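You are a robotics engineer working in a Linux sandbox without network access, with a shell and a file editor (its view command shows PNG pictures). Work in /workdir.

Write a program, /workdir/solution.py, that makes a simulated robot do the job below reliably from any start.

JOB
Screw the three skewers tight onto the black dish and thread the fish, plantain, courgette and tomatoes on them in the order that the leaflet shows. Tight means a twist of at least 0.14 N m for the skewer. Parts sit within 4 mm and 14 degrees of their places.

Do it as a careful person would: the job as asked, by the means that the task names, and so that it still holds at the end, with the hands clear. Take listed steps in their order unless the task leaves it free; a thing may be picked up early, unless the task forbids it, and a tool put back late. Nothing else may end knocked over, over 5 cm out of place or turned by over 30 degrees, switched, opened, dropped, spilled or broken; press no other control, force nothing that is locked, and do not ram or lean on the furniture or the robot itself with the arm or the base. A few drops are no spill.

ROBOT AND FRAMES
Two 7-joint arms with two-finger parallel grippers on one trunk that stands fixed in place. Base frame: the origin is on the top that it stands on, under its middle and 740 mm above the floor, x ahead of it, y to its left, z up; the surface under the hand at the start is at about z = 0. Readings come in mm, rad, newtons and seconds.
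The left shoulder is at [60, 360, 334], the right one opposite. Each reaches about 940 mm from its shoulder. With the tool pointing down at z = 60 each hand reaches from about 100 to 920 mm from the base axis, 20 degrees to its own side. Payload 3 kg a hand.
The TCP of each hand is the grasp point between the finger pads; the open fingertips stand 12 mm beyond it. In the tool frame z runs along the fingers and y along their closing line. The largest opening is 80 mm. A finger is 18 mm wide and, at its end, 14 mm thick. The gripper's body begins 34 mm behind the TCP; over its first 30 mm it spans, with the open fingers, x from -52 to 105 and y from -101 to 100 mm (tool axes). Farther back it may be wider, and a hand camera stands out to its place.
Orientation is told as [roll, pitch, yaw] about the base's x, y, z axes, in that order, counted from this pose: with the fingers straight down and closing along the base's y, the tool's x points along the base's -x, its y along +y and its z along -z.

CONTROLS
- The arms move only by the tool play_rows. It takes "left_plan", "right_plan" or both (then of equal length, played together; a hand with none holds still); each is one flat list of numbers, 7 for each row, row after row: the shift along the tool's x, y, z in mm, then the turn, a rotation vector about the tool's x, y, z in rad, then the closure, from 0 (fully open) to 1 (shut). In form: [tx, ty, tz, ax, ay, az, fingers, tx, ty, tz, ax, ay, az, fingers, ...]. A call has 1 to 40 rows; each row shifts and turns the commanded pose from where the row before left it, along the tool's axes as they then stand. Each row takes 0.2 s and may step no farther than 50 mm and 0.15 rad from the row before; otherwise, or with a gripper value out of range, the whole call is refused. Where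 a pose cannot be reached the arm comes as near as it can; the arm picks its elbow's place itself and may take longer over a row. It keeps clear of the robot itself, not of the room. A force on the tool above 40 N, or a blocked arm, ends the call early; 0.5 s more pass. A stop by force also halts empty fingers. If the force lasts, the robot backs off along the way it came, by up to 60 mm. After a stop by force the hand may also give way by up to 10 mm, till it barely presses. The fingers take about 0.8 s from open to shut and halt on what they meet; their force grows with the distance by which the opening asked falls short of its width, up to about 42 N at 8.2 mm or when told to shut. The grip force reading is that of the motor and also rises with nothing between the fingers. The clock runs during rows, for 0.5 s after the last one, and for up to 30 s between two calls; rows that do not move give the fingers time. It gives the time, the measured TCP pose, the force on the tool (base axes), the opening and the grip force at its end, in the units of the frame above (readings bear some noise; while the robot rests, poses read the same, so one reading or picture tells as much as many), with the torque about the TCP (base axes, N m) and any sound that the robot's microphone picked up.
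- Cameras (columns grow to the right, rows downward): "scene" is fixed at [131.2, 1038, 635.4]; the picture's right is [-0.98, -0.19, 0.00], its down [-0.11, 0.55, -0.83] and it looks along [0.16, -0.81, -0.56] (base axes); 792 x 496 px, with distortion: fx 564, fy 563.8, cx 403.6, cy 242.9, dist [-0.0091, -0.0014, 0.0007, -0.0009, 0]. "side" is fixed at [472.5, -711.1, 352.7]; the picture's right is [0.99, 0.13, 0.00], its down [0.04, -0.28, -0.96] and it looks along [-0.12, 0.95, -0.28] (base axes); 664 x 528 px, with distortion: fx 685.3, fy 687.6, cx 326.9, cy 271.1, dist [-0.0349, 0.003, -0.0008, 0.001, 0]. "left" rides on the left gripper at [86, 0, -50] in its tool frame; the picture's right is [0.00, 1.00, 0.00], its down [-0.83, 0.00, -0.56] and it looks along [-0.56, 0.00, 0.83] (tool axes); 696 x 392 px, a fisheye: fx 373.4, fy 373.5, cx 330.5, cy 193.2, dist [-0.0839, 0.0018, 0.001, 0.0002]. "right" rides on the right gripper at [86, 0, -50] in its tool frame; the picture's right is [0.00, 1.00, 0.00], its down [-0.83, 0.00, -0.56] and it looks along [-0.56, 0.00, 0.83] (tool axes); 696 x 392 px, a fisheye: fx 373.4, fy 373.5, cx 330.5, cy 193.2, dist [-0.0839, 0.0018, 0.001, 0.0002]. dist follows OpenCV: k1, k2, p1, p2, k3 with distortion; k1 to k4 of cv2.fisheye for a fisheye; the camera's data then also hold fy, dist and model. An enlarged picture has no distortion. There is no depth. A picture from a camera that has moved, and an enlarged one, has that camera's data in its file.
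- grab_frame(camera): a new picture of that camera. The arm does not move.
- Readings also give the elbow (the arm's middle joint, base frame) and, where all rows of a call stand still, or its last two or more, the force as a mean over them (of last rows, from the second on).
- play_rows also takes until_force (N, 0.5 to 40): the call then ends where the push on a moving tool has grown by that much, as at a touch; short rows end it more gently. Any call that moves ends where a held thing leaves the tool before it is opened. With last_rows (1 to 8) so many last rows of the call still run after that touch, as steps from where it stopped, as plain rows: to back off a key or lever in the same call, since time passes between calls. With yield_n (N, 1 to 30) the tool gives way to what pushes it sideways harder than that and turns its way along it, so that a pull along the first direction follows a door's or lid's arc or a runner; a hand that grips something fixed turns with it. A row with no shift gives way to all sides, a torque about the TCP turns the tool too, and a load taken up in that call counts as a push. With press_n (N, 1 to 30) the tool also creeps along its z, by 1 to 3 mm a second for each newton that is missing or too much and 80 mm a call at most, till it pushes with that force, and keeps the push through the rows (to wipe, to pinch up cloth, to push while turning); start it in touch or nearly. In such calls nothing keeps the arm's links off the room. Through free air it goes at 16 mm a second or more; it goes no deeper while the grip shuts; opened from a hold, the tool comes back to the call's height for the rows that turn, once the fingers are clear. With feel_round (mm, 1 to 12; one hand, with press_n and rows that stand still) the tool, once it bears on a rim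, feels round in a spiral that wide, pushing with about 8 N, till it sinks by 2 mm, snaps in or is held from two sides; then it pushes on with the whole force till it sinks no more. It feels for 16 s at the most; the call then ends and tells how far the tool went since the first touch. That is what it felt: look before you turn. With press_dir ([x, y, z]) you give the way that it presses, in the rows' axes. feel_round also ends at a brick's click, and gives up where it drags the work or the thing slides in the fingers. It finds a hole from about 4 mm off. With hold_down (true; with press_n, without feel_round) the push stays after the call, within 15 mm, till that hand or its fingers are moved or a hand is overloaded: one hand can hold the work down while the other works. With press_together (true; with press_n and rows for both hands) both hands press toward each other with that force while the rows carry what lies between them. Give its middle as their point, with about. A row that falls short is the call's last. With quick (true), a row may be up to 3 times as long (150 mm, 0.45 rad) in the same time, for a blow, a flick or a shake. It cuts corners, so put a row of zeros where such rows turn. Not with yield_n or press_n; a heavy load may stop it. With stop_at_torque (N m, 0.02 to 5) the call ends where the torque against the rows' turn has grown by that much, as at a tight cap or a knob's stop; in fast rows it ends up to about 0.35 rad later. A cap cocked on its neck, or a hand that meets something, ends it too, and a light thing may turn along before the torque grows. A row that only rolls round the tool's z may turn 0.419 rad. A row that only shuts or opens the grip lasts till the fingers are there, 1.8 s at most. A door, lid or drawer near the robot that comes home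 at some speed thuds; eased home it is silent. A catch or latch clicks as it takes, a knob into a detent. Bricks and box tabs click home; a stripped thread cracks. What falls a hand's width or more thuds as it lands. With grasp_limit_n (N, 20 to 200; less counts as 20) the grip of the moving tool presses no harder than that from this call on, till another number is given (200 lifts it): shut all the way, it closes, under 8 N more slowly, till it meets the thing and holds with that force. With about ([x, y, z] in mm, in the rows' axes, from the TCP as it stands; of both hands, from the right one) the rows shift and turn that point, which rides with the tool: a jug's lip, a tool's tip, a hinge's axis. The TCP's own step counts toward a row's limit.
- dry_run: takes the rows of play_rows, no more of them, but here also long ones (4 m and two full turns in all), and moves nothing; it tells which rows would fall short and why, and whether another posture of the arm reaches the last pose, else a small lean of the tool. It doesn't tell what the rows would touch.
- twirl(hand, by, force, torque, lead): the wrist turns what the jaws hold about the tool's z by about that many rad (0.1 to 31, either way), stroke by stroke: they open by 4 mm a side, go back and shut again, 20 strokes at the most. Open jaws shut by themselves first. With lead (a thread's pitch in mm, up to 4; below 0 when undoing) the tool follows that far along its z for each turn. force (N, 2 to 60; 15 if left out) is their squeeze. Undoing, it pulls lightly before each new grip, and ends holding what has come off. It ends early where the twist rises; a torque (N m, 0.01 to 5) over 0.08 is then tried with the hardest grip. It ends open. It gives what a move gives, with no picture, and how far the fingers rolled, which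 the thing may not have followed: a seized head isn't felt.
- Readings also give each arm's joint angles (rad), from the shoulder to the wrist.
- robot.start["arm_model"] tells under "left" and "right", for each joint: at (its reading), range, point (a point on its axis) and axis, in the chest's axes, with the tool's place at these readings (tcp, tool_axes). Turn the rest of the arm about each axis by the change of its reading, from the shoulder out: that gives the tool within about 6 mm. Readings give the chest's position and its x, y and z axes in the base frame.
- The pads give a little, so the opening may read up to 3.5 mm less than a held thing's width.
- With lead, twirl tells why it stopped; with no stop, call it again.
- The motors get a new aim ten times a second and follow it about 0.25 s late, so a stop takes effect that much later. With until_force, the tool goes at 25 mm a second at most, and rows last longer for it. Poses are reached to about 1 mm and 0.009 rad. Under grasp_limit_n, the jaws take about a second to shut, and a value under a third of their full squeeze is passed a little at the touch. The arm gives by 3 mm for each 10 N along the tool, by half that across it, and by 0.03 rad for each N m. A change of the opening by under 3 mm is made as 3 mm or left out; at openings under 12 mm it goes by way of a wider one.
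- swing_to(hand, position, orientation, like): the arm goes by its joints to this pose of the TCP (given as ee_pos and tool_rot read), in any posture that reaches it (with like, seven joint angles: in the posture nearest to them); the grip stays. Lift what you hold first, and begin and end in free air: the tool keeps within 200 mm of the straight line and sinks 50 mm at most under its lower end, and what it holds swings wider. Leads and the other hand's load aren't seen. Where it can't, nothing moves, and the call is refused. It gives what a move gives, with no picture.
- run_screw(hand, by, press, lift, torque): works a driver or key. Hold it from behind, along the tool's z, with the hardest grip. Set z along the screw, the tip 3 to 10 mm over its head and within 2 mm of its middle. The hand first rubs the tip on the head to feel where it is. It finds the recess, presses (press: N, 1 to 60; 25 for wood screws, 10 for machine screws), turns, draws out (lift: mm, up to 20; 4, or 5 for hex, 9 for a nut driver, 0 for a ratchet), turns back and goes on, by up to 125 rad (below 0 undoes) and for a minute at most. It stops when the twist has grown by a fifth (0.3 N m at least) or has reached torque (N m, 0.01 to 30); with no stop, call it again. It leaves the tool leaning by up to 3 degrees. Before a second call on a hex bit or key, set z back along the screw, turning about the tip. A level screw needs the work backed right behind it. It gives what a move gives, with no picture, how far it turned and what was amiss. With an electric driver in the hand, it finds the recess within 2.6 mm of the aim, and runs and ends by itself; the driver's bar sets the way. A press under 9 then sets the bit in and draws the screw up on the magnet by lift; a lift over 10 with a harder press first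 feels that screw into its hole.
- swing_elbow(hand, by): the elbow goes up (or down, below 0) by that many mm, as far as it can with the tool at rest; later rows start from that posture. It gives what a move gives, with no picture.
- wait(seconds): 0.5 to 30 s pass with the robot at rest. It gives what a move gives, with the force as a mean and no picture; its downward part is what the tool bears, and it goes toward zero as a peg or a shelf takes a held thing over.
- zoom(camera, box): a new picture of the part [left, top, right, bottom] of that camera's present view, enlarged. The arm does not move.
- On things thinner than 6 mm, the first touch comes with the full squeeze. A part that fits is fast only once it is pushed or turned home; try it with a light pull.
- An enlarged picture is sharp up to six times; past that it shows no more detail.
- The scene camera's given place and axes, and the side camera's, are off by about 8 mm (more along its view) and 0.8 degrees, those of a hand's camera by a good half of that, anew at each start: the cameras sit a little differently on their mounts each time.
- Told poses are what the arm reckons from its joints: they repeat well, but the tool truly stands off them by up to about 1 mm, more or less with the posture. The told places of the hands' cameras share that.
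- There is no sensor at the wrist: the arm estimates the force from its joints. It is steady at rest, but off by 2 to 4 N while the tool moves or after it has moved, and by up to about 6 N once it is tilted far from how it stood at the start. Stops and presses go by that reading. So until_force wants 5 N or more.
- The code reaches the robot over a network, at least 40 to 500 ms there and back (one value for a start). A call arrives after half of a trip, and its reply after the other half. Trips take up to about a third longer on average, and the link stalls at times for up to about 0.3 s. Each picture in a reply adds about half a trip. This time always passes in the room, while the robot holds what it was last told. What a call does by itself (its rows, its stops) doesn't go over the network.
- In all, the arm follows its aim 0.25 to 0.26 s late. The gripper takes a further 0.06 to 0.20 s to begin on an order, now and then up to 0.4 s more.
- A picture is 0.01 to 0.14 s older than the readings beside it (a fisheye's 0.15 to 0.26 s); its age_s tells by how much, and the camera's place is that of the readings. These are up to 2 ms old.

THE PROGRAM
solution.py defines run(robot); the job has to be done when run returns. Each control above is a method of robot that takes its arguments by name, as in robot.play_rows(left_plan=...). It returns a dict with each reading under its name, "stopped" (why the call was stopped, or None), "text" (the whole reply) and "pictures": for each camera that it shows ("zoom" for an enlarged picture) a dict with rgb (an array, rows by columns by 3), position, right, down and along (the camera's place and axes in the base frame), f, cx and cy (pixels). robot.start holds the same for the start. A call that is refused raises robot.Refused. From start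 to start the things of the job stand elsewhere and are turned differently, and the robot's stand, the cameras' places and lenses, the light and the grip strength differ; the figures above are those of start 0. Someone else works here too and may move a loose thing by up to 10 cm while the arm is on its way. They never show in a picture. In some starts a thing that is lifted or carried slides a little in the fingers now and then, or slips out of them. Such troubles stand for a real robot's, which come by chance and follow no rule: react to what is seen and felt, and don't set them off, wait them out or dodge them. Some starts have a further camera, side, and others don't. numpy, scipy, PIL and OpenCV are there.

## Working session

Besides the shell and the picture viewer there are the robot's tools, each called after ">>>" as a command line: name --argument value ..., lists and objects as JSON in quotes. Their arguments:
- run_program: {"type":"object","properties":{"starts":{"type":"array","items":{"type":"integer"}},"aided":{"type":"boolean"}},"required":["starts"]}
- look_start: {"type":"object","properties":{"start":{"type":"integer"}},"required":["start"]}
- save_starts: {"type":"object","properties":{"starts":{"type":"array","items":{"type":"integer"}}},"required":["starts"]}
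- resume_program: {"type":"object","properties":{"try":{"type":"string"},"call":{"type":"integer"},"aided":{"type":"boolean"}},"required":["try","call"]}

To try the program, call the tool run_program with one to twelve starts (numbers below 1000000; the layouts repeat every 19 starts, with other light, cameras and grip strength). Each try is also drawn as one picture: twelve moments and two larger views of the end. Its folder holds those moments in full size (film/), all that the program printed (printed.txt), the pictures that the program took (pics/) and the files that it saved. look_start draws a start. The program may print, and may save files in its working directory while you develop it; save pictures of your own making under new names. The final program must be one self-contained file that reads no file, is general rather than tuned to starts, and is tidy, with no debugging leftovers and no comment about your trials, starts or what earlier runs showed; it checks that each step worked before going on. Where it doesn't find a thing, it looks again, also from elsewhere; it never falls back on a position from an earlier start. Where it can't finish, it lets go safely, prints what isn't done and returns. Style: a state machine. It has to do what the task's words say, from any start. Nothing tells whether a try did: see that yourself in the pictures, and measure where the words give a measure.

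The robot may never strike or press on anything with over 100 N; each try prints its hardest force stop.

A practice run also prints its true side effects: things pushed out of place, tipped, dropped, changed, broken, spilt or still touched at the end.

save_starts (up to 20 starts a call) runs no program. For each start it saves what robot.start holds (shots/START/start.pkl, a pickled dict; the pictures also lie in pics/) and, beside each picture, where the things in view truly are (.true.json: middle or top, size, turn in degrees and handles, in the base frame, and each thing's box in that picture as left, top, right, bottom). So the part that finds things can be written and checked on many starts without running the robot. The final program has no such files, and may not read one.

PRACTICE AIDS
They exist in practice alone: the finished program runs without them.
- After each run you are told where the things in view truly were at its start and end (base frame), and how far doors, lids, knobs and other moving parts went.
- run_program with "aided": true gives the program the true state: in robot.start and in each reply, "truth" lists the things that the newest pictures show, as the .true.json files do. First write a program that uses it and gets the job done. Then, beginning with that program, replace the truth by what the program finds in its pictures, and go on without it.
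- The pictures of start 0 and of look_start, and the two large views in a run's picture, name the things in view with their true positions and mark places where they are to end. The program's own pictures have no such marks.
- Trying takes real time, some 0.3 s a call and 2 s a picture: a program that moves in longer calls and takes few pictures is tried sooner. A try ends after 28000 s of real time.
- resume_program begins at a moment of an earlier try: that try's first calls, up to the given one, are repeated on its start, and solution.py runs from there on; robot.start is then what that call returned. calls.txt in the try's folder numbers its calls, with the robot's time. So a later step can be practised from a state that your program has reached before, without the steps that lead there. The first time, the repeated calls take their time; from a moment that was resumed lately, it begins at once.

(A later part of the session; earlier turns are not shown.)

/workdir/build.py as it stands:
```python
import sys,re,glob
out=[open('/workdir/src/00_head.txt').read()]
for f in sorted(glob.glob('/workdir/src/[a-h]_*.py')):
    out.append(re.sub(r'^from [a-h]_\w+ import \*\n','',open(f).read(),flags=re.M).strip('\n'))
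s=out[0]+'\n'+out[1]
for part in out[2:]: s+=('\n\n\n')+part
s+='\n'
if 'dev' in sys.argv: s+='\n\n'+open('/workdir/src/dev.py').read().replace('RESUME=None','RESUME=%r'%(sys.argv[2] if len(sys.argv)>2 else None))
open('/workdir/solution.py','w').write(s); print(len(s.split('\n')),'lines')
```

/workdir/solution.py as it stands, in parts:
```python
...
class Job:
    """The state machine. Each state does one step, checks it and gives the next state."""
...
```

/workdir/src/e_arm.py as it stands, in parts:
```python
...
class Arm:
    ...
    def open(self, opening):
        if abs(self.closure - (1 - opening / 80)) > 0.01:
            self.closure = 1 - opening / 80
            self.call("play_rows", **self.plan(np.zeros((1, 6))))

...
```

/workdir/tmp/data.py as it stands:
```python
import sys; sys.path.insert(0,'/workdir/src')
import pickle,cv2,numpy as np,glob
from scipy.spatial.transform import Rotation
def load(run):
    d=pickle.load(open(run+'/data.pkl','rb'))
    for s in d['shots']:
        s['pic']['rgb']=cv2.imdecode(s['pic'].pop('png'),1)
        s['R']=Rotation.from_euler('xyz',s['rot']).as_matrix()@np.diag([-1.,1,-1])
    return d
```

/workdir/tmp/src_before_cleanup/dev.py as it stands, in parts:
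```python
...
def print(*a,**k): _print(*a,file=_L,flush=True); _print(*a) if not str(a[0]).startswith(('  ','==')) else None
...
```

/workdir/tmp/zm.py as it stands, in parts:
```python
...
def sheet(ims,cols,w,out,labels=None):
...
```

View /workdir/runs/056_start102/film.png

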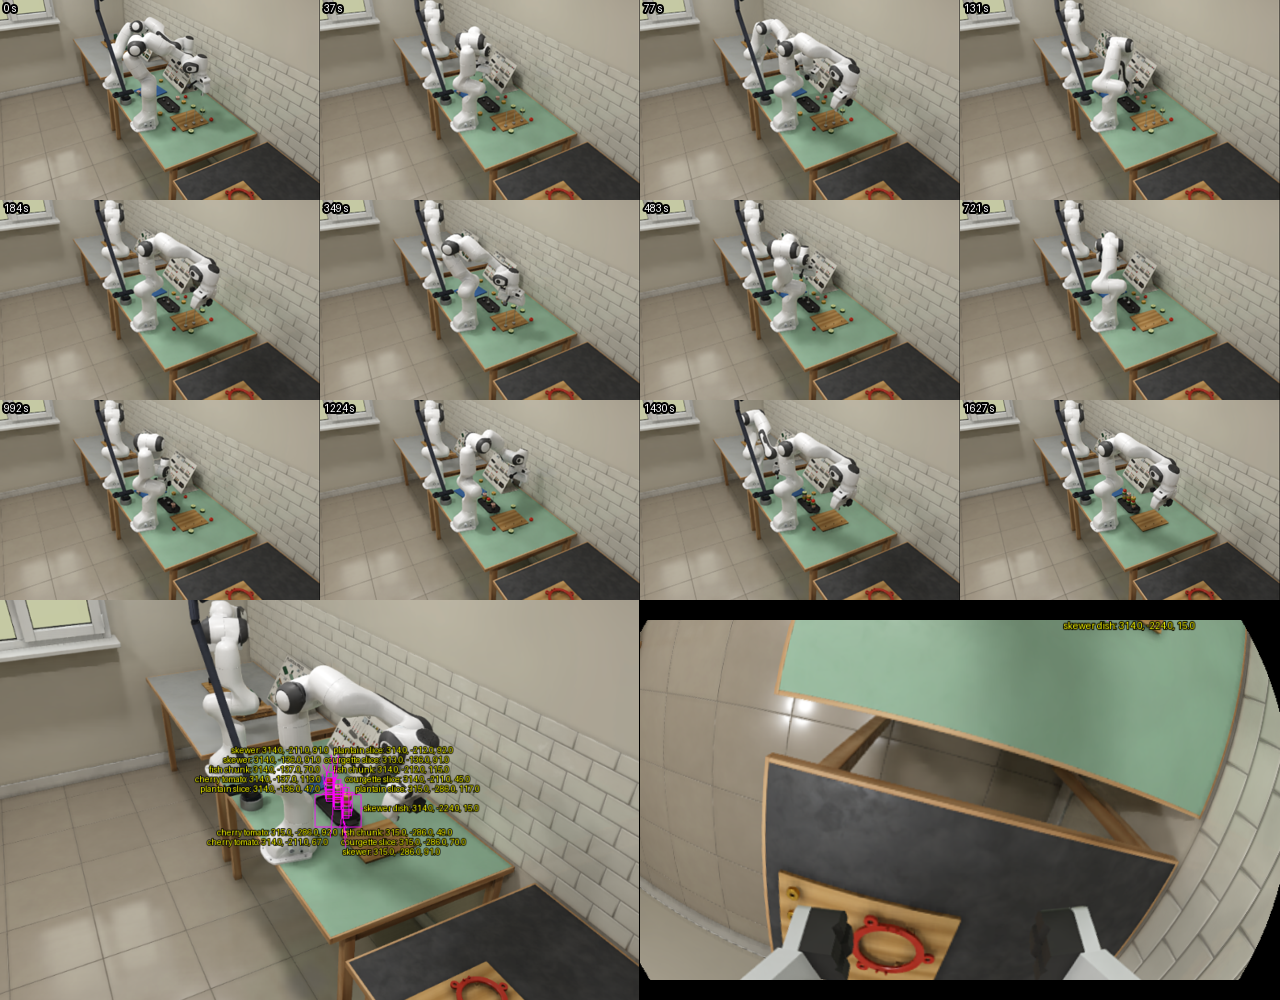

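```bash
cd /workdir && cp solution.py tmp/clean_v1.py; sed -n 60,125p src/dev.py; cat tmp/x.sh; cat tmp/f; grep -n -B14 -A3 "does not go over the stud" runs/041_start43/log.txt | cut -c1-200
```

```text
_cal=Job.calibrate
def _calibrate(s,arm,v):
    _cal(s,arm,v); log('calibrated',arm.side,arm.mount[:3],np.degrees(arm.mount[3:]),'swell %.2f'%arm.swell,s.scene.dish.numbers,[(t['centre'],t['yaw']) for t in D['truth'] if 'dish' in t['name']])
Job.calibrate=_calibrate
_beg=Job.begin
def _begin(s,d):
    r=_beg(s,d)
    if r: d=s.descent; log('descent',d.arm.side,d.p.round(),'yaw %.0f lean %.0f roll %.0f'%(np.degrees(np.arctan2(-d.R[0,1],d.R[1,1])),np.degrees(np.arcsin(d.R[2,0])),np.degrees(np.arcsin(d.R[2,1]))),d.held and (d.held.centre.round(1),d.held.axes[:,2].round(2)))
    else: log('no descent')
    return r
Job.begin=_begin
_view=Arm.view
def _v(s,pic):
    v=_view(s,pic); j=D['job']; q={k:x for k,x in pic.items() if k!='rgb'}; q['png']=cv2.imencode('.png',pic['rgb'])[1]
    D['shots'].append(dict(state=D['state'],n=D['n'],hand=s.side,pic=q,p=s.pose()[0],R=s.pose()[1],mount=s.mount,T=s.table,swell=s.swell,opening=float(s.read('opening')),truth=D['truth'],kind=j.thing and j.thing.kind.name,
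        thing=j.thing and (j.thing.centre,j.thing.axes),held=j.held and (j.held.centre,j.held.axes),dish=j.scene.dish and j.scene.dish.numbers,post=j.post and (j.post.index,j.post.threaded)))
    return v
Arm.view=_v
_ease=Arm.ease_shut
def _e(s,*a):
    n=D['n']; _ease(s,*a); log('eased',D['n']-n,'%.1f'%a[0],'%.2f'%(80-80*s.closure),s.read('opening'),s.read('gripper_force'))
Arm.ease_shut=_e
_slide=Job.slide
def _s(s):
    r=_slide(s); c=s.held_pose()[0]; log('slide %.1f'%r,'grip',s.arm.read('opening'),s.arm.read('gripper_force'),truth_of(s.held.kind,c)); return r
Job.slide=_s
_feel=Arm.feel
def _f(s,p,R,step=3,**k):
    r=_feel(s,p,R,step,**k); j=D['job']
    if D['state']=='thread' and j.held and 'until_force' in k: log('depth %.1f'%(TIP-j.mouth()[2]),'off',(j.mouth()-j.scene.dish.stud(j.post.index,0))[:2].round(1),'STOP' if r else '')
    return r
Arm.feel=_f
_ask=askew
def askew(v,k,c,A):
    r=_ask(v,k,c,A); log('askew %.0f'%np.degrees(r),'dish %.0f'%np.degrees(np.arctan2(A[1,0],A[0,0])),truth_of(k,c)); return r
_kn=knurl
def knurl(v,c):
    k=_kn(v,c); log('knurl','%.2f'%np.cos(k-D.get('k',k)).mean(),[t['yaw'] for t in D['truth'] if np.linalg.norm(np.array(t['centre'][:2])-c[:2])<6 and t['centre'][2]>50]); D['k']=k; return k
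def peek(s,tag):
    if not D['truth']: return
    D['robot'].grab_frame(camera='scene'); log('TRUTH',tag,[(t['centre'],t['yaw'],t['tilt']) for t in D['truth'] if np.linalg.norm(np.array(t['centre'][:2])-s.scene.dish.stud(s.post.index,0)[:2])<25])
_tw=Arm.twirl
def _twirl(s,a):
    r=_tw(s,a); peek(D['job'],'twirl'); return r
Arm.twirl=_twirl
def _wrap(name):
    f=getattr(Job,name)
    def g(s):
        D['state']=name
        with open('st_%04d_%s.pkl'%(D['n'],name),'wb') as o: _P(o).dump(s)
        print('== #%d t=%.0f cpu=%.0f %s %s %s'%(D['n'],D['time'],_t.process_time(),name,s.arm.side,(s.thing.kind.name,s.thing.centre.round(),s.post and s.post.index) if s.thing else ''),flush=True)
        r=f(s)
        if name in('tighten','inspect'): peek(s,name)
        if name=='survey': log([(t.kind.name[:4],*t.centre[:2].round().astype(int).tolist()) for t in s.scene.loose])
        return r
    g.__name__=name; setattr(Job,name,g)
for _n in [n for n in 'start survey choose locate pick miss make_room carry align set_down seat screw tighten thread inspect straighten recover finish report push_down raise_skewer review'.split() if hasattr(Job,n)]: _wrap(_n)
def run(robot):
    D['robot']=robot=Proxy(robot)
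    try:
        if RESUME:
            job=_U(open(RESUME,'rb')).load(); n,state=os.path.basename(RESUME)[3:-4].split('_',1); D['n']=int(n)
        else: job,state=Job(robot),'start'
        if RESUME: _sys.path.insert(0,'/workdir/tmp'); __import__('up').upgrade(job)
        D['job']=job; job.run(getattr(job,state))
    finally: pickle.dump(D['shots'],open('shots.pkl','wb'))
#!/bin/bash
cd /workdir; f=$(ls /workdir/runs/$1/st_$(printf %04d $2)_*.pkl | tail -1); echo $f; python build.py dev $f; [ -n "$3" ] && cat $3 >> solution.py; true
#!/bin/bash
# filtered log
/workdir/tmp/lg $1 $2 $3 | grep -v "^ #.*'uf': 8.* $\|^ dish\|'lim': 32\|knurl sk\|TRUTH tw" | sed -e 's/F \[[^]]*\] Tz [^ ]* //; s/\.\([], ]\)/\1/g; s/[()]//g' | cut -c1-150
88-   pick skewer [ 268.4 -423.1   30.5] d [-1.7  0.7  0. ] tilt 0 yaw 0 q 0.75 || err [-0.6  0.9 -0.5] tilt 0 yaw -88.0
89-   #223 play_rows {'until_force': 8} [270.1, -423.6, 133.3] F [1.9, -0.2, 0.7] Tz 0.18 op 19.5 0.1  
90-   #224 play_rows {'grasp_limit_n': 200} [270.1, -423.6, 133.0] F [1.8, -0.2, 0.7] Tz 0.17 op 5.1 26.0  
91-== #226 t=480 cpu=13 carry right ('skewer', array([ 269., -423.,   30.]), 2)
92-   descent right [ 359. -150.  139.] yaw -0 lean 30 roll 0 (array([-50.5,   0. ,  89.2]), array([ 0.5 ,  0.  , -0.87]))
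93-== #228 t=482 cpu=13 align right ('skewer', array([ 269., -423.,   30.]), 2)
94-   dish [359.95 -74.84   4.71] d [ 1.43  1.35 -0.  ] q 0.74
95-   find_nut skewer [ 355.1 -148.   227.4] d [-3.7  1.  -0. ] tilt 0 yaw 15 q 0.49 || err [-3.9 -0.  29.4] tilt 1 yaw -74.0
96-   find_nut skewer [ 359.  -146.7  204.7] d [  0.2   2.4 -22.7] tilt 0 yaw 15 q 0.89 || err [-0.   1.3  6.7] tilt 1 yaw -74.0
97-   dish [359.59 -74.38   4.71] d [-0.36  0.46 -0.  ] q 0.88
98-   find_nut skewer [ 358.6 -149.2   58.9] d [-1.  -0.7  0. ] tilt 0 yaw 15 q 0.82 || err [-0.4  1.8  6.9] tilt 1 yaw -74.0
99-== #236 t=489 cpu=14 seat right ('skewer', array([ 269., -423.,   30.]), 2)
100-   #237 play_rows {'until_force': 6} [360.8, -150.1, 171.8] F [0.3, -0.9, 0.0] Tz 0.21 op 3.1 25.9 stopped in row 8 (right hand): the force on the tool changed by as much as was asked; the command
101-   #238 play_rows {'press_n': 6} [360.5, -152.4, 172.4] F [-1.4, -1.0, 1.2] Tz -0.02 op 2.7 25.9 stopped in row 1 (right hand): it sank and bears again, or is held from two sides; the commanded po
102:seat: the nut does not go over the stud
103-== #238 t=496 cpu=14 recover right ('skewer', array([ 269., -423.,   30.]), 2)
104-   #240 play_rows {} [359.9, -152.5, 184.0] F [1.8, -0.5, -1.1] Tz -0.07 op 0.0 20.8 stopped in row 1 (right hand): the held thing left the tool; the commanded pose is now the measured one 
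105-recover: stopped in row 1 (right hand): the held thing left the tool; the commanded pose is now the measured one
```

```bash
cd /workdir && cat > tmp/e_skewers.py <<'E'
_choose_all=Job.choose
def _choose_sk(s):
    if all(p.tight for p in s.scene.posts): return None
    return _choose_all(s)
_choose_sk.__name__='choose'; Job.choose=_choose_sk
E
python build.py dev && cat tmp/e_skewers.py >> solution.py
```

```text
2146 lines
```

>>> run_program --starts '[100,102]' --aided true

```text
start 100: the program ran to its end; ended at 630 s after 282 calls; force stops 0; side effects: none; picture: runs/057_start100/film.png
truly, at the start (base frame, mm): skewer dish middle [355.0, -88.0, 15.0], turned -90.0 degrees; plantain slice middle [472.0, -51.0, 11.0], turned 40.0 degrees; fish chunk middle [351.0, 92.0, 25.0], turned -95.0 degrees; courgette slice middle [367.0, -531.0, 9.0], turned -162.0 degrees; cherry tomato middle [293.0, -543.0, 14.0], turned -179.0 degrees; courgette slice middle [527.0, -394.0, 9.0], turned 77.0 degrees; cherry tomato middle [230.0, -99.0, 14.0], turned 108.0 degrees; plantain slice middle [418.0, 186.0, 23.0], turned -83.0 degrees; fish chunk middle [208.0, 12.0, 13.0], turned -125.0 degrees; fish chunk middle [184.0, 196.0, 13.0], turned -36.0 degrees; courgette slice middle [344.0, -362.0, 21.0], turned 139.0 degrees; cherry tomato middle [461.0, -129.0, 14.0], turned 133.0 degrees; plantain slice middle [435.0, 308.0, 11.0], turned 174.0 degrees; skewer middle [268.0, -424.0, 85.0], turned -88.0 degrees; skewer middle [343.0, -422.0, 85.0], turned -88.0 degrees; skewer middle [418.0, -420.0, 85.0], turned -88.0 degrees
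truly, at the end (base frame, mm): skewer dish middle [359.0, -84.0, 15.0], turned -90.0 degrees; plantain slice middle [472.0, -51.0, 11.0], turned 40.0 degrees; fish chunk middle [351.0, 92.0, 25.0], turned -95.0 degrees; courgette slice middle [367.0, -531.0, 9.0], turned -162.0 degrees; cherry tomato middle [293.0, -543.0, 14.0], turned -179.0 degrees; courgette slice middle [527.0, -394.0, 9.0], turned 77.0 degrees; cherry tomato middle [230.0, -99.0, 14.0], turned 108.0 degrees; plantain slice middle [418.0, 186.0, 23.0], turned -83.0 degrees; fish chunk middle [208.0, 12.0, 13.0], turned -125.0 degrees; fish chunk middle [184.0, 196.0, 13.0], turned -36.0 degrees; courgette slice middle [344.0, -362.0, 21.0], turned 139.0 degrees; cherry tomato middle [461.0, -129.0, 14.0], turned 133.0 degrees; plantain slice middle [435.0, 308.0, 11.0], turned 174.0 degrees; skewer middle [358.0, -147.0, 91.0], turned -74.0 degrees; skewer middle [359.0, -72.0, 91.0], turned -31.0 degrees; skewer middle [359.0, 3.0, 91.0], turned -30.0 degrees

start 102: the program ran to its end; ended at 722 s after 332 calls; force stops 0; side effects: none; picture: runs/057_start102/film.png
truly, at the start (base frame, mm): skewer dish middle [314.0, -216.0, 15.0], turned -87.0 degrees; plantain slice middle [185.0, -299.0, 11.0], turned 158.0 degrees; fish chunk middle [437.0, -156.0, 13.0], turned -111.0 degrees; courgette slice middle [526.0, -420.0, 9.0], turned -44.0 degrees; cherry tomato middle [513.0, -560.0, 14.0], turned 45.0 degrees; courgette slice middle [491.0, -331.0, 9.0], turned -87.0 degrees; cherry tomato middle [185.0, -528.0, 14.0], turned -178.0 degrees; plantain slice middle [452.0, -236.0, 11.0], turned 176.0 degrees; fish chunk middle [153.0, -55.0, 18.0],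 turned -108.0 degrees; fish chunk middle [155.0, 75.0, 25.0], turned -68.0 degrees; courgette slice middle [289.0, -608.0, 9.0], turned -128.0 degrees; cherry tomato middle [511.0, -172.0, 14.0], turned -128.0 degrees; plantain slice middle [454.0, 202.0, 11.0], turned 126.0 degrees; skewer middle [280.0, -545.0, 85.0], turned -90.0 degrees; skewer middle [355.0, -545.0, 85.0], turned -90.0 degrees; skewer middle [430.0, -545.0, 85.0], turned -90.0 degrees
truly, at the end (base frame, mm): skewer dish middle [314.0, -218.0, 15.0], turned -88.0 degrees; plantain slice middle [449.0, -69.0, 11.0], turned -97.0 degrees; fish chunk middle [437.0, -156.0, 13.0], turned -111.0 degrees; courgette slice middle [526.0, -420.0, 9.0], turned -44.0 degrees; cherry tomato middle [513.0, -560.0, 14.0], turned 45.0 degrees; courgette slice middle [491.0, -331.0, 9.0], turned -87.0 degrees; cherry tomato middle [185.0, -528.0, 14.0], turned -178.0 degrees; plantain slice middle [452.0, -236.0, 11.0], turned 176.0 degrees; fish chunk middle [153.0, -55.0, 18.0], turned -108.0 degrees; fish chunk middle [155.0, 75.0, 25.0], turned -68.0 degrees; courgette slice middle [289.0, -608.0, 9.0], turned -128.0 degrees; cherry tomato middle [511.0, -172.0, 14.0], turned -128.0 degrees; plantain slice middle [454.0, 202.0, 11.0], turned 126.0 degrees; skewer middle [316.0, -281.0, 91.0], turned -73.0 degrees; skewer middle [311.0, -131.0, 91.0], turned -10.0 degrees; skewer middle [314.0, -206.0, 91.0], turned -25.0 degrees
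```

```bash
cd /workdir && python - <<'E'
import re
for r in ('056_start102','056_start100'):
    L=[l.split() for l in open(f'runs/{r}/calls.txt')]
    ab=dict(play_rows='p',swing_to='s',wait='w',grab_frame='G',zoom='Z',dry_run='d',twirl='T')
    out='';prev=0
    for l in L[:420]:
        n,t,c=int(l[0]),float(l[1]),l[3]
        if n%20==0: out+=f' [{n}]'
        out+=ab.get(c,'?')+(f'({t-prev:.0f})' if c=='play_rows' and t-prev>4.5 else ''); prev=t
    print(r,out)
E
ls runs/056_start102/pics | sed -n 9,130p | grep png | tr '\n' ' '; cat runs/056_start102/pics/$(ls runs/056_start102/pics | grep json | sed -n 8p)
```

```text
056_start102 ppsswGswGswGswGsswG [20]swGswGswGswGswGswGsw [40]GswGswGsswGswGswGswG [60]swGssswGZswGZpsdpwGp [80]pppsdpp(5)ppppswGZswGZp [100]sdpwGppppsdwGZpwGZpp [120]pppspsdwGpppTTppppsd [140]wGpp(8)ppppppppwGZppppw [160]GZppspswGZswGZpsdpwG [180]ppppsdwGZpwGZppp(5)wpps [200]dwGZpwGZppp(6)wppsdwGZp [220]wGZpppwppsdpp(5)ppppswG [240]ZswGZpsdpwGppppsdwGZ [260]pwGZpppppsdwGpppTTpp [280]ppsdwGpp(8)ppppppppwGZp [300]pppwGZpppswGZswGZpsd [320]pwGppppsdwGZpwGZppp(6)w [340]ppsdwGZsdwGZpwGZppp(5)w [360]ppsdwGZpwGZpppwppsdp [380]p(5)pppsspswGZswGZpsdpw [400]GppppsdwGZpwGZppTTpp [420]p
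056_start100 ppsswGswGswGswGsswG [20]swGswGswGswGswGswGsw [40]GswGswGssswGswGswGsw [60]GswGswGwswGswGswGswG [80]sswGswGswGswGssswGsw [100]GswGswGswGswGssswGZs [120]wGZpsdpwGppppsdwGZpw [140]GZppTTppppsdwGpp(8)pppp [160]ppppwGZppppwGZpppswG [180]ZswGZpsdpwGppppsdwGZ [200]pwGZppp(9)wppsdwGZpwGZp [220]pp(6)wppsdwGZpwGZpppwpp [240]sdpp(5)ppppswGZswGZpsdp [260]wGppppsdwGZpwGZppppp [280]sdwGpppTTppppsdwGpp(8)p [300]pppppppwGZppppwGZppp [320]swGZswGZpsdpwGppppsd [340]wGZpwGZppTTppppsdwGp [360]p(8)ppppppppwGZppppwGZp [380]ppswGZswGZpsdpwGpppp [400]sdwGpwGpppppppwGZpsw [420]G
007_left.png 011_left.png 014_left.png 018_left.png 023_right.png 026_right.png 030_right.png 033_right.png 037_right.png 040_right.png 044_right.png 048_right.png 051_right.png 055_right.png 061_left.png 064_left.png 068_left.png 071_left.png 076_left.png 083_right.png 084_zoom.png 087_right.png 089_zoom.png 096_right.png 1003_right.png 1004_zoom.png 1008_right.png 1009_zoom.png 1012_right.png 1013_zoom.png 1019_right.png 1026_right.png 1027_zoom.png 1030_right.png 1031_zoom.png 1037_right.png 1044_right.png 1045_zoom.png 1049_right.png 1050_zoom.png 1056_right.png 1064_right.png 1067_right.png 1076_right.png 1077_zoom.png 114_right.png 115_zoom.png 119_right.png 120_zoom.png 127_right.png 136_right.png 137_zoom.png 141_right.png 142_zoom.png 154_left.png 170_left.png 183_left.png 184_zoom.png 191_left.png 192_zoom.png 200_right.png {"position": [372.4, 158.7, 522.9], "right": [-0.0008, 1.0, 0.0043], "down": [0.9909, 0.0014, -0.1351], "along": [-0.1351, 0.0042, -0.9909], "f": 373.4, "cx": 330.5, "cy": 193.2, "fy": 373.5, "dist": [-0.0839, 0.0018, 0.001, 0.0002], "model": "fisheye", "age_s": 0.224}
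```

```bash
cd /workdir && grep -n "calibrated\|find_nut\|== .*seat\|'until_force': 6\|press_n" runs/057_start10[02]/log.txt | cut -c14-220
```

```text
t100/log.txt:37:   calibrated right [-0.59 -1.85  3.91] [-0.64 -0.04 -0.44] swell -0.48 [355.44 -76.     4.72] [([355.0, -88.0, 15.0], -90.0)]
t100/log.txt:52:   calibrated left [ 3.33  6.86 -9.3 ] [-0.12 -0.29  0.25] swell -0.72 [356.26 -75.44   4.72] [([355.0, -88.0, 15.0], -90.0)]
t100/log.txt:81:   find_nut skewer [356.4  -2.6 227.8] d [-0.5 -0.3 -0. ] tilt 0 yaw 60 q 0.40 || err [-0.6 -0.6 -0.2] tilt 0 yaw -28.0
t100/log.txt:82:   find_nut skewer [354.1  -4.7 233.5] d [-2.7 -2.5  5.7] tilt 0 yaw 60 q 0.42 || err [-2.9 -2.7  5.5] tilt 0 yaw -28.0
t100/log.txt:86:   find_nut skewer [356.   -3.5  58.6] d [-0.6 -0.2 -0. ] tilt 0 yaw 60 q 0.89 || err [-0.  -0.5  0.6] tilt 0 yaw -29.0
t100/log.txt:88:== #96 t=145 cpu=8 seat right ('skewer', array([ 419., -420.,   30.]), 0)
t100/log.txt:89:   #97 play_rows {'until_force': 6} [356.5, -0.2, 141.9] F [0.0, -1.2, -0.6] Tz 0.01 op 4.8 27.0 stopped in row 11 (right hand): the force on the tool changed by as much as was asked; the com
t100/log.txt:153:   find_nut skewer [356.2 -75.2 227.8] d [-0.6 -0.   0. ] tilt 0 yaw 60 q 0.64 || err [-0.8 -0.2 -0.2] tilt 0 yaw -29.0
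t100/log.txt:157:   find_nut skewer [356.6 -75.4  58.3] d [-0.2 -0.1  0. ] tilt 0 yaw 60 q 0.91 || err [-0.4 -0.4  0.3] tilt 0 yaw -29.0
t100/log.txt:159:== #161 t=310 cpu=9 seat right ('skewer', array([ 343., -422.,   30.]), 1)
t100/log.txt:160:   #162 play_rows {'until_force': 6} [356.8, -75.1, 141.7] F [-1.6, -0.6, -0.3] Tz 0.13 op 4.8 27.0 stopped in row 11 (right hand): the force on the tool changed by as much as was asked; the
t100/log.txt:234:   find_nut skewer [ 357.9 -147.8  227.2] d [-0.3  0.6 -0. ] tilt 0 yaw 15 q 0.84 || err [-0.1  1.2  0.2] tilt 0 yaw -74.0
t100/log.txt:238:   find_nut skewer [ 357.8 -147.    58.9] d [ 0.1  0.1 -0. ] tilt 0 yaw 14 q 0.88 || err [-0.2  1.  -0.1] tilt 0 yaw -74.0
t100/log.txt:240:== #236 t=485 cpu=11 seat right ('skewer', array([ 269., -424.,   30.]), 2)
t100/log.txt:241:   #237 play_rows {'until_force': 6} [358.3, -148.2, 142.5] F [0.0, -2.5, -1.0] Tz 0.0 op 5.1 27.1 stopped in row 11 (right hand): the force on the tool changed by as much as was asked; the 
t102/log.txt:5:   calibrated right [-4.54  0.56  5.22] [-0.1   0.41 -0.02] swell -0.82 [ 314.9  -203.87    4.76] [([314.0, -216.0, 15.0], -87.0)]
t102/log.txt:6:   calibrated left [  5.1   -1.   -12.57] [-0.32  0.19 -0.45] swell -0.52 [ 314.37 -204.32    4.77] [([314.0, -216.0, 15.0], -87.0)]
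t102/log.txt:27:   #102 play_rows {'until_force': 6} [448.5, -67.9, 19.3] F [0.5, 0.8, 1.4] Tz 0.1 op 37.4 18.9 stopped in row 24 (right hand): the force on the tool changed by as much as was asked; the comm
t102/log.txt:42:   find_nut skewer [ 314.5 -204.2  228. ] d [ 0.4  0.9 -0. ] tilt 0 yaw 63 q 0.65 || err [ 1.5  0.8 -0. ] tilt 0 yaw -25.0
t102/log.txt:44:   find_nut skewer [ 315.3 -204.2   58.7] d [-0.1 -0.4 -0. ] tilt 0 yaw 63 q 0.86 || err [ 1.3  0.8 -0.3] tilt 0 yaw -25.0
t102/log.txt:45:== #134 t=197 cpu=11 seat right ('skewer', array([ 430., -546.,   30.]), 1)
t102/log.txt:46:   #135 play_rows {'until_force': 6} [314.3, -203.5, 141.0] F [-0.1, 1.2, -2.3] Tz -0.07 op 4.8 39.1 stopped in row 11 (right hand): the force on the tool changed by as much as was asked; the
t102/log.txt:82:   find_nut skewer [ 307.9 -130.8  228.3] d [-0.1  0.5  0. ] tilt 0 yaw 78 q 0.61 || err [0.9 1.2 0.3] tilt 0 yaw -10.0
t102/log.txt:84:   find_nut skewer [ 309.2 -133.1   58.4] d [ 0.3 -0.2 -0. ] tilt 0 yaw 78 q 0.88 || err [ 0.2  0.9 -0.6] tilt 0 yaw -10.0
t102/log.txt:85:== #217 t=376 cpu=13 seat right ('skewer', array([ 355., -546.,   30.]), 0)
t102/log.txt:86:   #218 play_rows {'until_force': 6} [310.0, -131.6, 141.3] F [-0.3, 0.0, -2.0] Tz 0.05 op 4.8 38.9 stopped in row 11 (right hand): the force on the tool changed by as much as was asked; the 
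t102/log.txt:117:   find_nut skewer [ 317.3 -279.2  227.3] d [ 0.7  0.5 -0. ] tilt 0 yaw 33 q 0.77 || err [ 1.3 -0.2  0.3] tilt 0 yaw -57.0
t102/log.txt:119:   find_nut skewer [ 317.4 -280.7   58.1] d [ 0.2 -0.3 -0. ] tilt 0 yaw 32 q 0.87 || err [1.4 0.3 0.1] tilt 0 yaw -58.0
t102/log.txt:120:== #282 t=554 cpu=15 seat right ('skewer', array([ 279., -547.,   30.]), 2)
t102/log.txt:121:   #283 play_rows {'until_force': 6} [318.0, -281.1, 142.1] F [0.7, 0.7, -4.7] Tz 0.09 op 5.1 39.0 stopped in row 11 (right hand): the force on the tool changed by as much as was asked; the 
```

```bash
cd /workdir && cat tmp/zm.py | head -20; cat > tmp/cp.py <<'E'
# cp.py cols w RUN a b [zoom|frame] : pictures of a clean run by call number
import sys,glob,os,cv2; sys.path.insert(0,'/workdir/tmp')
from zm import sheet
def pics(run):
    r='/workdir/runs/'+run
    calls=[(int(l.split()[0]),l.split()[3]) for l in open(r+'/calls.txt') if l.split()[3] in('grab_frame','zoom')]
    fs=sorted([f for f in glob.glob(r+'/pics/*.png') if not os.path.basename(f).startswith('000_')],key=lambda f:int(os.path.basename(f).split('_')[0]))
    assert len(fs)==len(calls),(len(fs),len(calls))
    return [(n,c,f) for (n,c),f in zip(calls,fs)]
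if __name__=='__main__':
    cols,w,run,a,b,*k=sys.argv[1:]
    P=[p for p in pics(run) if int(a)<=p[0]<=int(b) and (not k or (p[1]=='zoom')==(k[0]=='zoom'))]
    sheet([cv2.imread(f)[...,::-1] for _,_,f in P],int(cols),int(w),'/workdir/tmp/a.png',['#%d %s'%(n,os.path.basename(f)) for n,_,f in P])
E
python tmp/cp.py 4 390 056_start102 104 224; sed -n 1,52p runs/057_start100/log.txt | cut -c1-160
```

```text
import sys; sys.path.insert(0,'/workdir/tmp')
from data import *
def sheet(ims,cols,w,out,labels=None):
    o=[]
    for i,im in enumerate(ims):
        im=cv2.resize(np.ascontiguousarray(im[:,:,::-1]),(w,int(w*im.shape[0]/im.shape[1])),interpolation=cv2.INTER_AREA)
        if labels: cv2.putText(im,labels[i],(2,11),0,0.38,(255,0,255),1)
        o.append(im)
    H=max(i.shape[0] for i in o); rows=(len(o)+cols-1)//cols
    S=np.zeros((rows*H,cols*w,3),np.uint8)
    for i,im in enumerate(o): S[i//cols*H:i//cols*H+im.shape[0],i%cols*w:(i%cols+1)*w]=im
    cv2.imwrite(out,S)
if __name__=='__main__':
    d=load(sys.argv[1]); z=[s for s in d['shots'] if s['kind']=='zoom' and s['tag']!='dish']
    sheet([s['pic']['rgb'] for s in z],6,250,'/workdir/tmp/a.png',[s['tag'] for s in z])
== #0 t=0 cpu=0 start left 
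   #1 play_rows {} [485.2, 21.0, 400.0] F [-0.2, -2.3, -1.0] Tz 0.01 op 80.0 0.1  head pan, tilt: [-0.201, 1.108]
   #2 play_rows {} [505.3, -371.3, 400.2] F [0.1, 0.0, 0.8] Tz 0.01 op 80.0 0.1  head pan, tilt: [-0.201, 1.108]
== #2 t=3 cpu=0 survey left 
   #3 swing_to {} [190.1, -829.9, 399.9] F [0.8, -0.8, -0.9] Tz 0.01 op 80.0 0.0  head pan, tilt: [-0.201, 1.108]
   #4 swing_to {} [404.0, 479.8, 429.5] F [-1.0, -2.7, 0.2] Tz -0.1 op 80.0 0.0  head pan, tilt: [-0.201, 1.108]
   #5 wait {} [190.4, -829.7, 399.8] F [1.0, -1.2, -0.3] Tz -0.01 op 80.0 0.0  head pan, tilt: [-0.201, 1.108]
   #7 swing_to {} [420.3, 478.8, 429.9] F [-1.6, -0.8, -1.1] Tz 0.05 op 80.0 0.2  head pan, tilt: [-0.201, 1.108]
   #8 wait {} [190.5, -829.7, 399.8] F [1.5, -0.7, 0.1] Tz 0.0 op 80.0 0.1  head pan, tilt: [-0.201, 1.108]
   #10 swing_to {} [420.6, 160.5, 429.5] F [0.3, -0.9, -0.2] Tz -0.04 op 80.0 0.0  head pan, tilt: [-0.201, 1.108]
   #11 wait {} [190.5, -829.7, 399.8] F [1.5, -1.0, -0.1] Tz 0.01 op 80.0 0.1  head pan, tilt: [-0.201, 1.108]
   #13 swing_to {} [403.6, 160.3, 430.6] F [-1.2, -2.0, 1.7] Tz -0.24 op 80.0 0.0  head pan, tilt: [-0.201, 1.108]
   #14 wait {} [190.3, -829.8, 399.8] F [1.5, -1.3, -0.1] Tz 0.03 op 80.0 0.1  head pan, tilt: [-0.201, 1.108]
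   #16 swing_to {} [190.1, 831.0, 400.3] F [0.0, -1.3, 0.2] Tz -0.08 op 80.0 0.0  head pan, tilt: [-0.201, 1.108]
   #17 swing_to {} [403.4, -480.0, 430.0] F [0.8, -1.7, -0.3] Tz -0.01 op 80.0 0.0  head pan, tilt: [-0.201, 1.108]
   #18 wait {} [403.4, -479.9, 430.0] F [0.5, -1.5, -0.1] Tz 0.0 op 80.0 0.1  head pan, tilt: [-0.201, 1.108]
   #20 swing_to {} [420.0, -480.0, 429.7] F [-0.8, -0.9, -0.6] Tz 0.01 op 80.0 0.0  head pan, tilt: [-0.201, 1.108]
   #21 wait {} [420.0, -480.0, 429.7] F [-0.8, -0.8, -0.7] Tz 0.02 op 80.0 0.2  head pan, tilt: [-0.201, 1.108]
   #23 swing_to {} [419.9, -160.6, 429.9] F [0.3, -0.8, -2.6] Tz -0.15 op 80.0 0.1  head pan, tilt: [-0.201, 1.108]
   #24 wait {} [419.9, -160.5, 429.8] F [0.6, -0.5, -2.5] Tz -0.14 op 80.0 0.0  head pan, tilt: [-0.201, 1.108]
   #26 swing_to {} [403.2, -160.7, 429.9] F [-0.3, -1.3, -0.8] Tz -0.21 op 80.0 0.0  head pan, tilt: [-0.201, 1.108]
   #27 wait {} [403.1, -160.7, 429.9] F [-0.2, -1.3, -0.4] Tz -0.19 op 80.0 0.0  head pan, tilt: [-0.201, 1.108]
   dish [356.01 -96.54   1.58] d [0.01 4.46 0.01] q 0.18
   dish [355.66 -80.11   4.72] d [-0.34  2.89  0.01] q 0.28
   #29 swing_to {} [297.2, 43.2, 234.5] F [1.1, -0.5, -2.1] Tz -0.03 op 80.0 0.1  head pan, tilt: [-0.201, 1.108]
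   #30 wait {} [297.5, 43.1, 234.9] F [1.4, -0.6, -1.9] Tz -0.05 op 80.0 0.2  head pan, tilt: [-0.201, 1.108]
   #32 swing_to {} [475.8, -144.1, 235.0] F [-0.6, -0.4, -0.4] Tz -0.08 op 80.0 0.1  head pan, tilt: [-0.201, 1.108]
   #33 wait {} [475.8, -144.1, 235.0] F [-0.7, -0.5, -0.5] Tz -0.08 op 80.0 0.1  head pan, tilt: [-0.201, 1.108]
   #35 swing_to {} [303.4, -129.6, 235.0] F [-0.4, -1.5, -1.5] Tz -0.01 op 80.0 0.1  head pan, tilt: [-0.201, 1.108]
   #36 wait {} [303.4, -129.6, 235.0] F [-0.2, -1.8, -1.8] Tz -0.01 op 80.0 0.0  head pan, tilt: [-0.201, 1.108]
   #38 swing_to {} [376.0, -101.6, 234.9] F [0.2, -1.1, -0.3] Tz -0.01 op 80.0 0.1  head pan, tilt: [-0.201, 1.108]
   #39 wait {} [376.2, -101.6, 235.1] F [-0.3, -1.2, -0.3] Tz 0.01 op 80.0 0.2  head pan, tilt: [-0.201, 1.108]
   #41 swing_to {} [426.1, -63.3, 234.8] F [0.4, -1.1, -0.9] Tz 0.04 op 80.0 0.1  head pan, tilt: [-0.201, 1.108]
   #42 wait {} [426.2, -63.5, 234.9] F [0.5, -0.9, -0.7] Tz 0.03 op 80.0 0.0  head pan, tilt: [-0.201, 1.108]
   #44 swing_to {} [335.5, -58.3, 235.0] F [1.1, -1.5, -0.3] Tz 0.09 op 80.0 0.0  head pan, tilt: [-0.201, 1.108]
   #45 wait {} [335.5, -58.3, 235.0] F [1.2, -1.6, -0.4] Tz 0.09 op 80.0 0.0  head pan, tilt: [-0.201, 1.108]
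   calibrated right [-0.59 -1.85  3.91] [-0.64 -0.04 -0.44] swell -0.48 [355.44 -76.     4.72] [([355.0, -88.0, 15.0], -90.0)]
   #47 swing_to {} [189.7, -829.7, 400.1] F [0.3, -1.8, -1.1] Tz 0.04 op 80.0 0.0  head pan, tilt: [-0.201, 1.108]
   #48 swing_to {} [343.2, 427.6, 430.3] F [0.4, 0.2, -0.4] Tz 0.01 op 80.0 0.1  head pan, tilt: [-0.201, 1.108]
   #49 swing_to {} [487.0, -39.0, 234.9] F [1.4, -2.1, -0.3] Tz 0.13 op 80.0 0.1  head pan, tilt: [-0.201, 1.108]
   #50 wait {} [190.1, -830.2, 400.0] F [0.9, -0.9, -0.7] Tz 0.08 op 80.0 0.1  head pan, tilt: [-0.201, 1.108]
   #52 swing_to {} [271.2, -184.3, 235.0] F [-0.7, -1.4, 1.3] Tz 0.09 op 80.0 0.1  head pan, tilt: [-0.201, 1.108]
   #53 wait {} [190.0, -830.2, 399.9] F [0.4, -1.6, -1.4] Tz 0.05 op 80.0 0.1  head pan, tilt: [-0.201, 1.108]
   #55 swing_to {} [314.6, -15.8, 235.2] F [0.0, -2.0, -0.6] Tz 0.01 op 80.0 0.1  head pan, tilt: [-0.201, 1.108]
   #56 wait {} [189.8, -830.2, 399.9] F [0.6, -2.1, -1.3] Tz 0.02 op 80.0 0.1  head pan, tilt: [-0.201, 1.108]
   #58 swing_to {} [330.8, -92.5, 235.0] F [-0.5, -0.4, 0.3] Tz -0.08 op 80.0 0.1  head pan, tilt: [-0.201, 1.108]
   #59 wait {} [189.8, -830.2, 399.9] F [0.6, -1.8, -1.2] Tz 0.02 op 80.0 0.1  head pan, tilt: [-0.201, 1.108]
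   #61 swing_to {} [379.7, -59.6, 235.0] F [-1.2, -1.4, -1.7] Tz 0.0 op 80.0 0.1  head pan, tilt: [-0.201, 1.108]
   #62 wait {} [189.8, -830.2, 399.9] F [0.2, -2.0, -1.2] Tz 0.01 op 80.0 0.0  head pan, tilt: [-0.201, 1.108]
   #64 swing_to {} [421.2, -108.2, 234.8] F [-1.9, -0.5, -2.7] Tz 0.06 op 80.0 0.0  head pan, tilt: [-0.201, 1.108]
   #65 wait {} [189.8, -830.2, 399.9] F [0.4, -1.9, -1.2] Tz 0.01 op 80.0 0.0  head pan, tilt: [-0.201, 1.108]
   calibrated left [ 3.33  6.86 -9.3 ] [-0.12 -0.29  0.25] swell -0.72 [356.26 -75.44   4.72] [([355.0, -88.0, 15.0], -90.0)]
```

View /workdir/tmp/a.png

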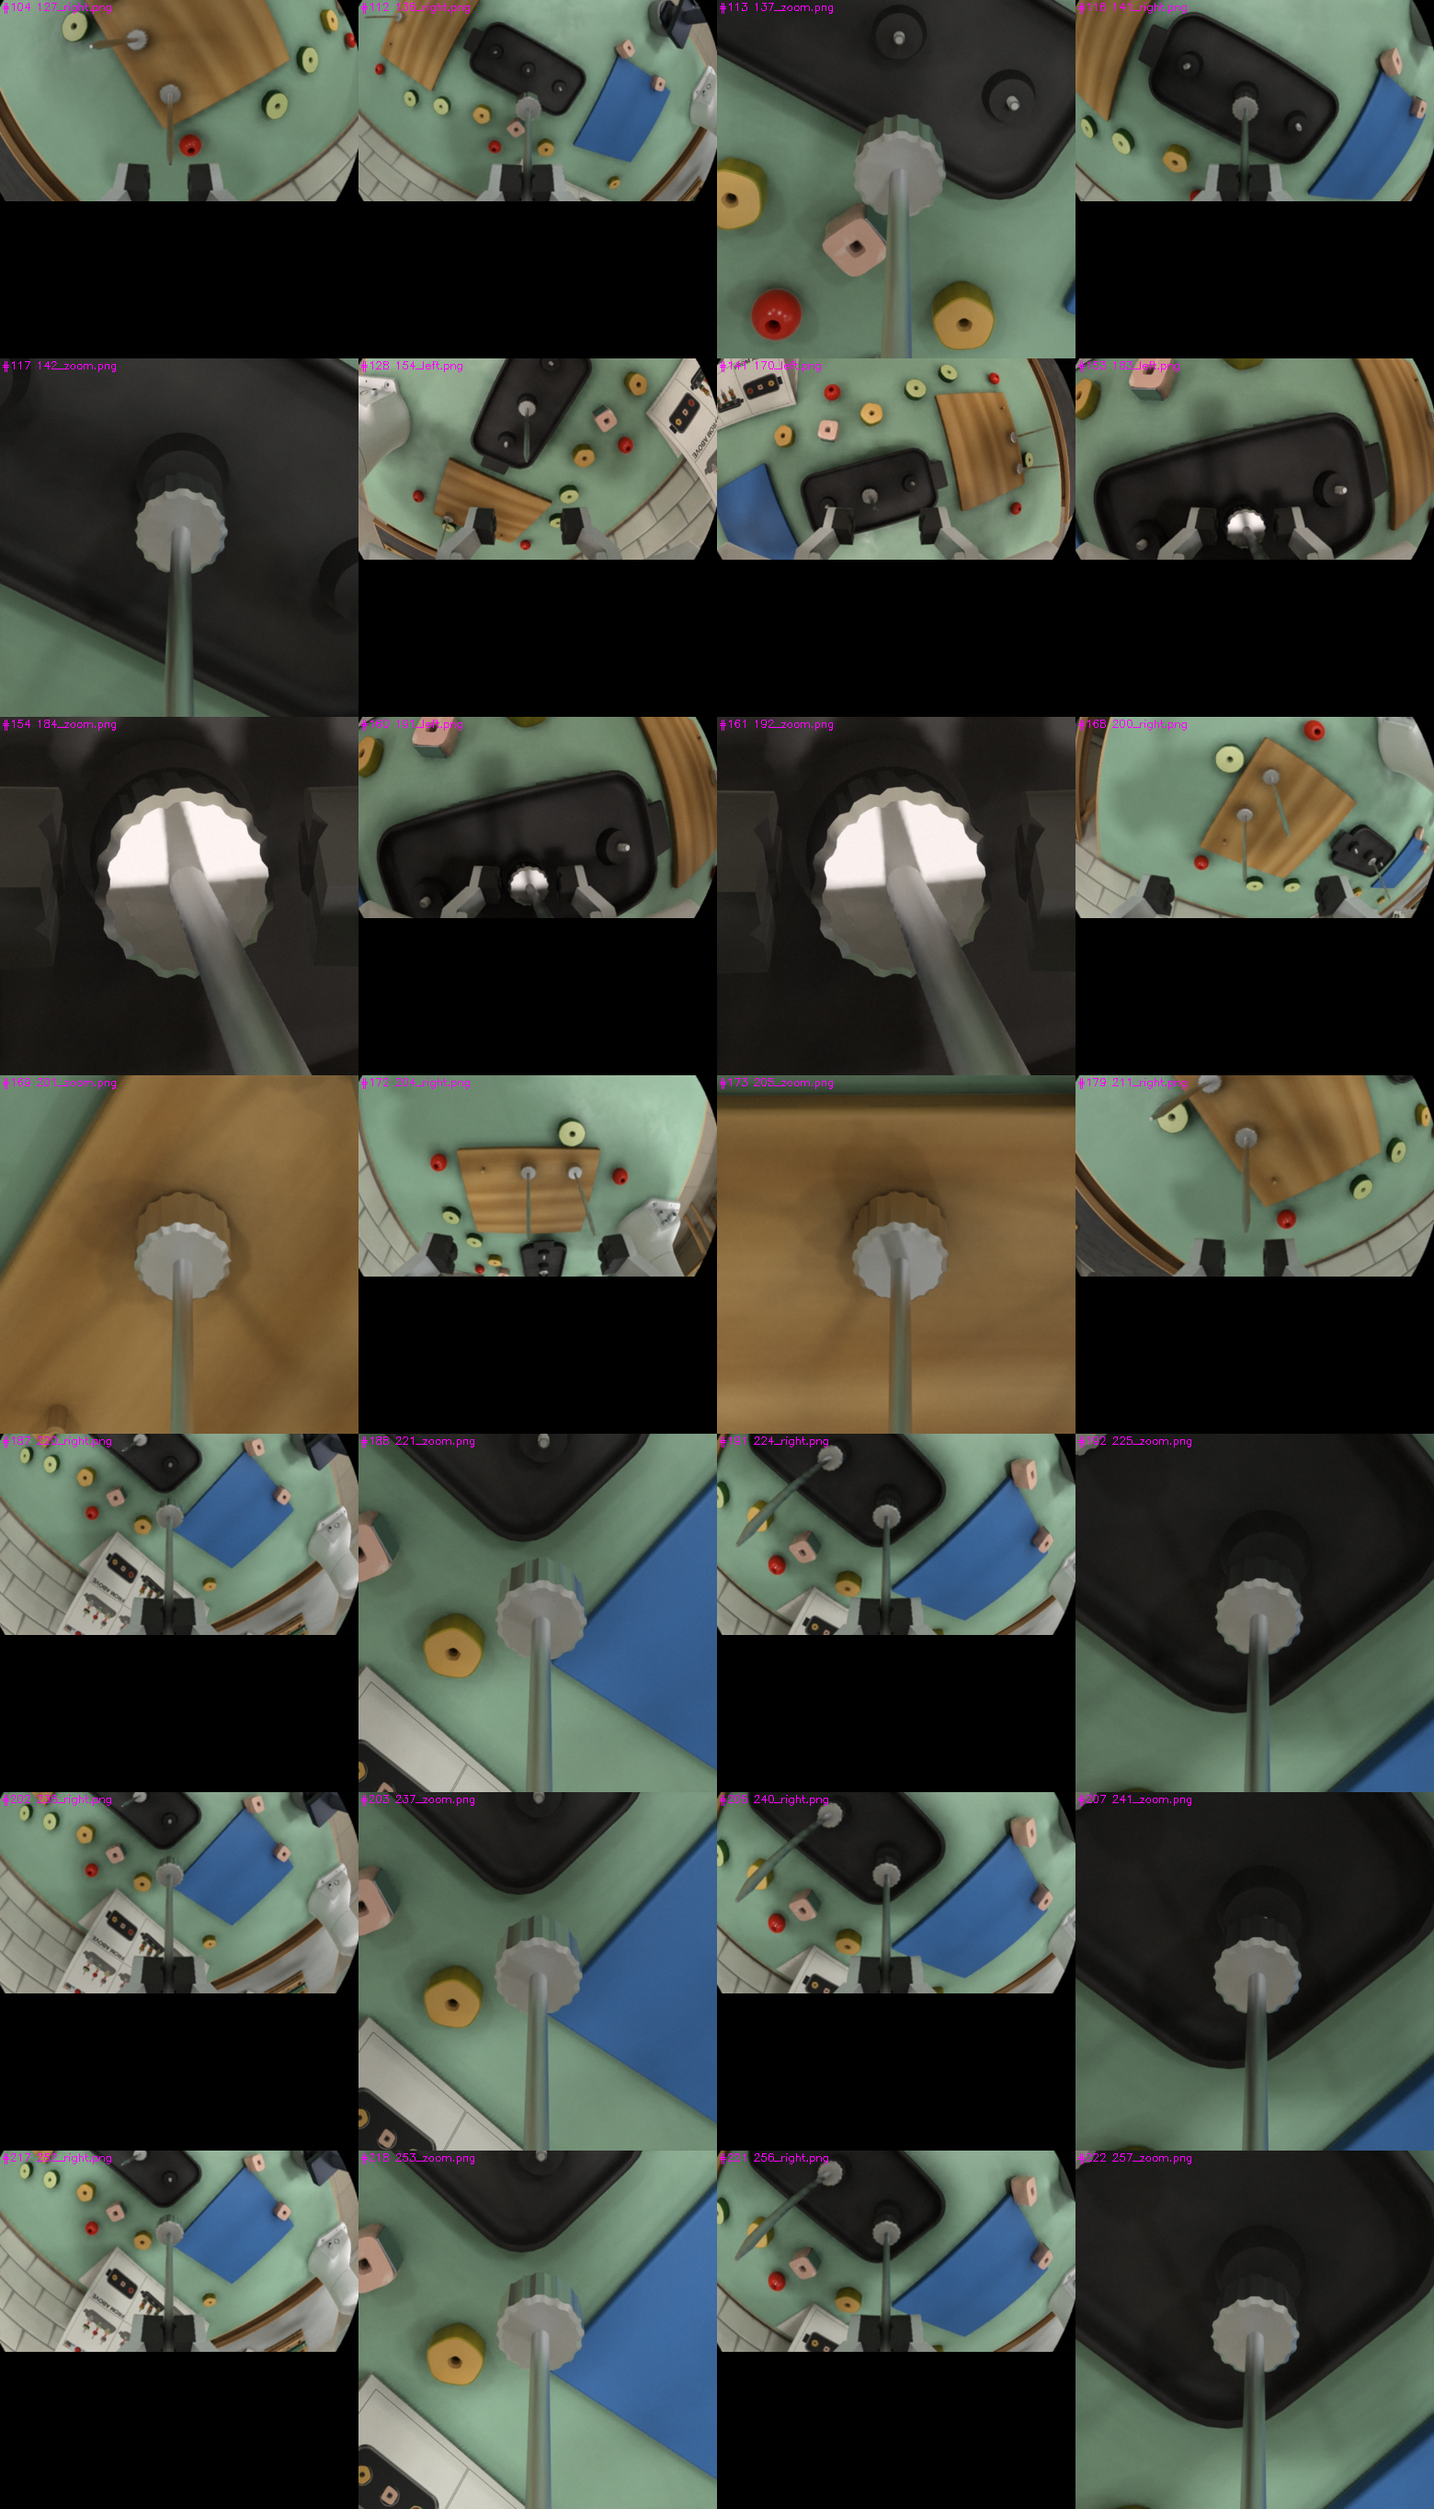

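```bash
cd /workdir && cat > solution.py <<'E'
def run(robot):
    s=robot.start
    print({k:s[k] for k in s if k.startswith('right_') and 'joint' not in k and 'elbow' not in k}, s.get('stopped'))
    r=robot.grab_frame(camera='right'); T=r['truth']; T=T['things'] if isinstance(T,dict) else T
    print([(t['name'],t['centre'],t['tilt']) for t in T if 'skewer' in t['name']])
E
```

```text
(no output)
```

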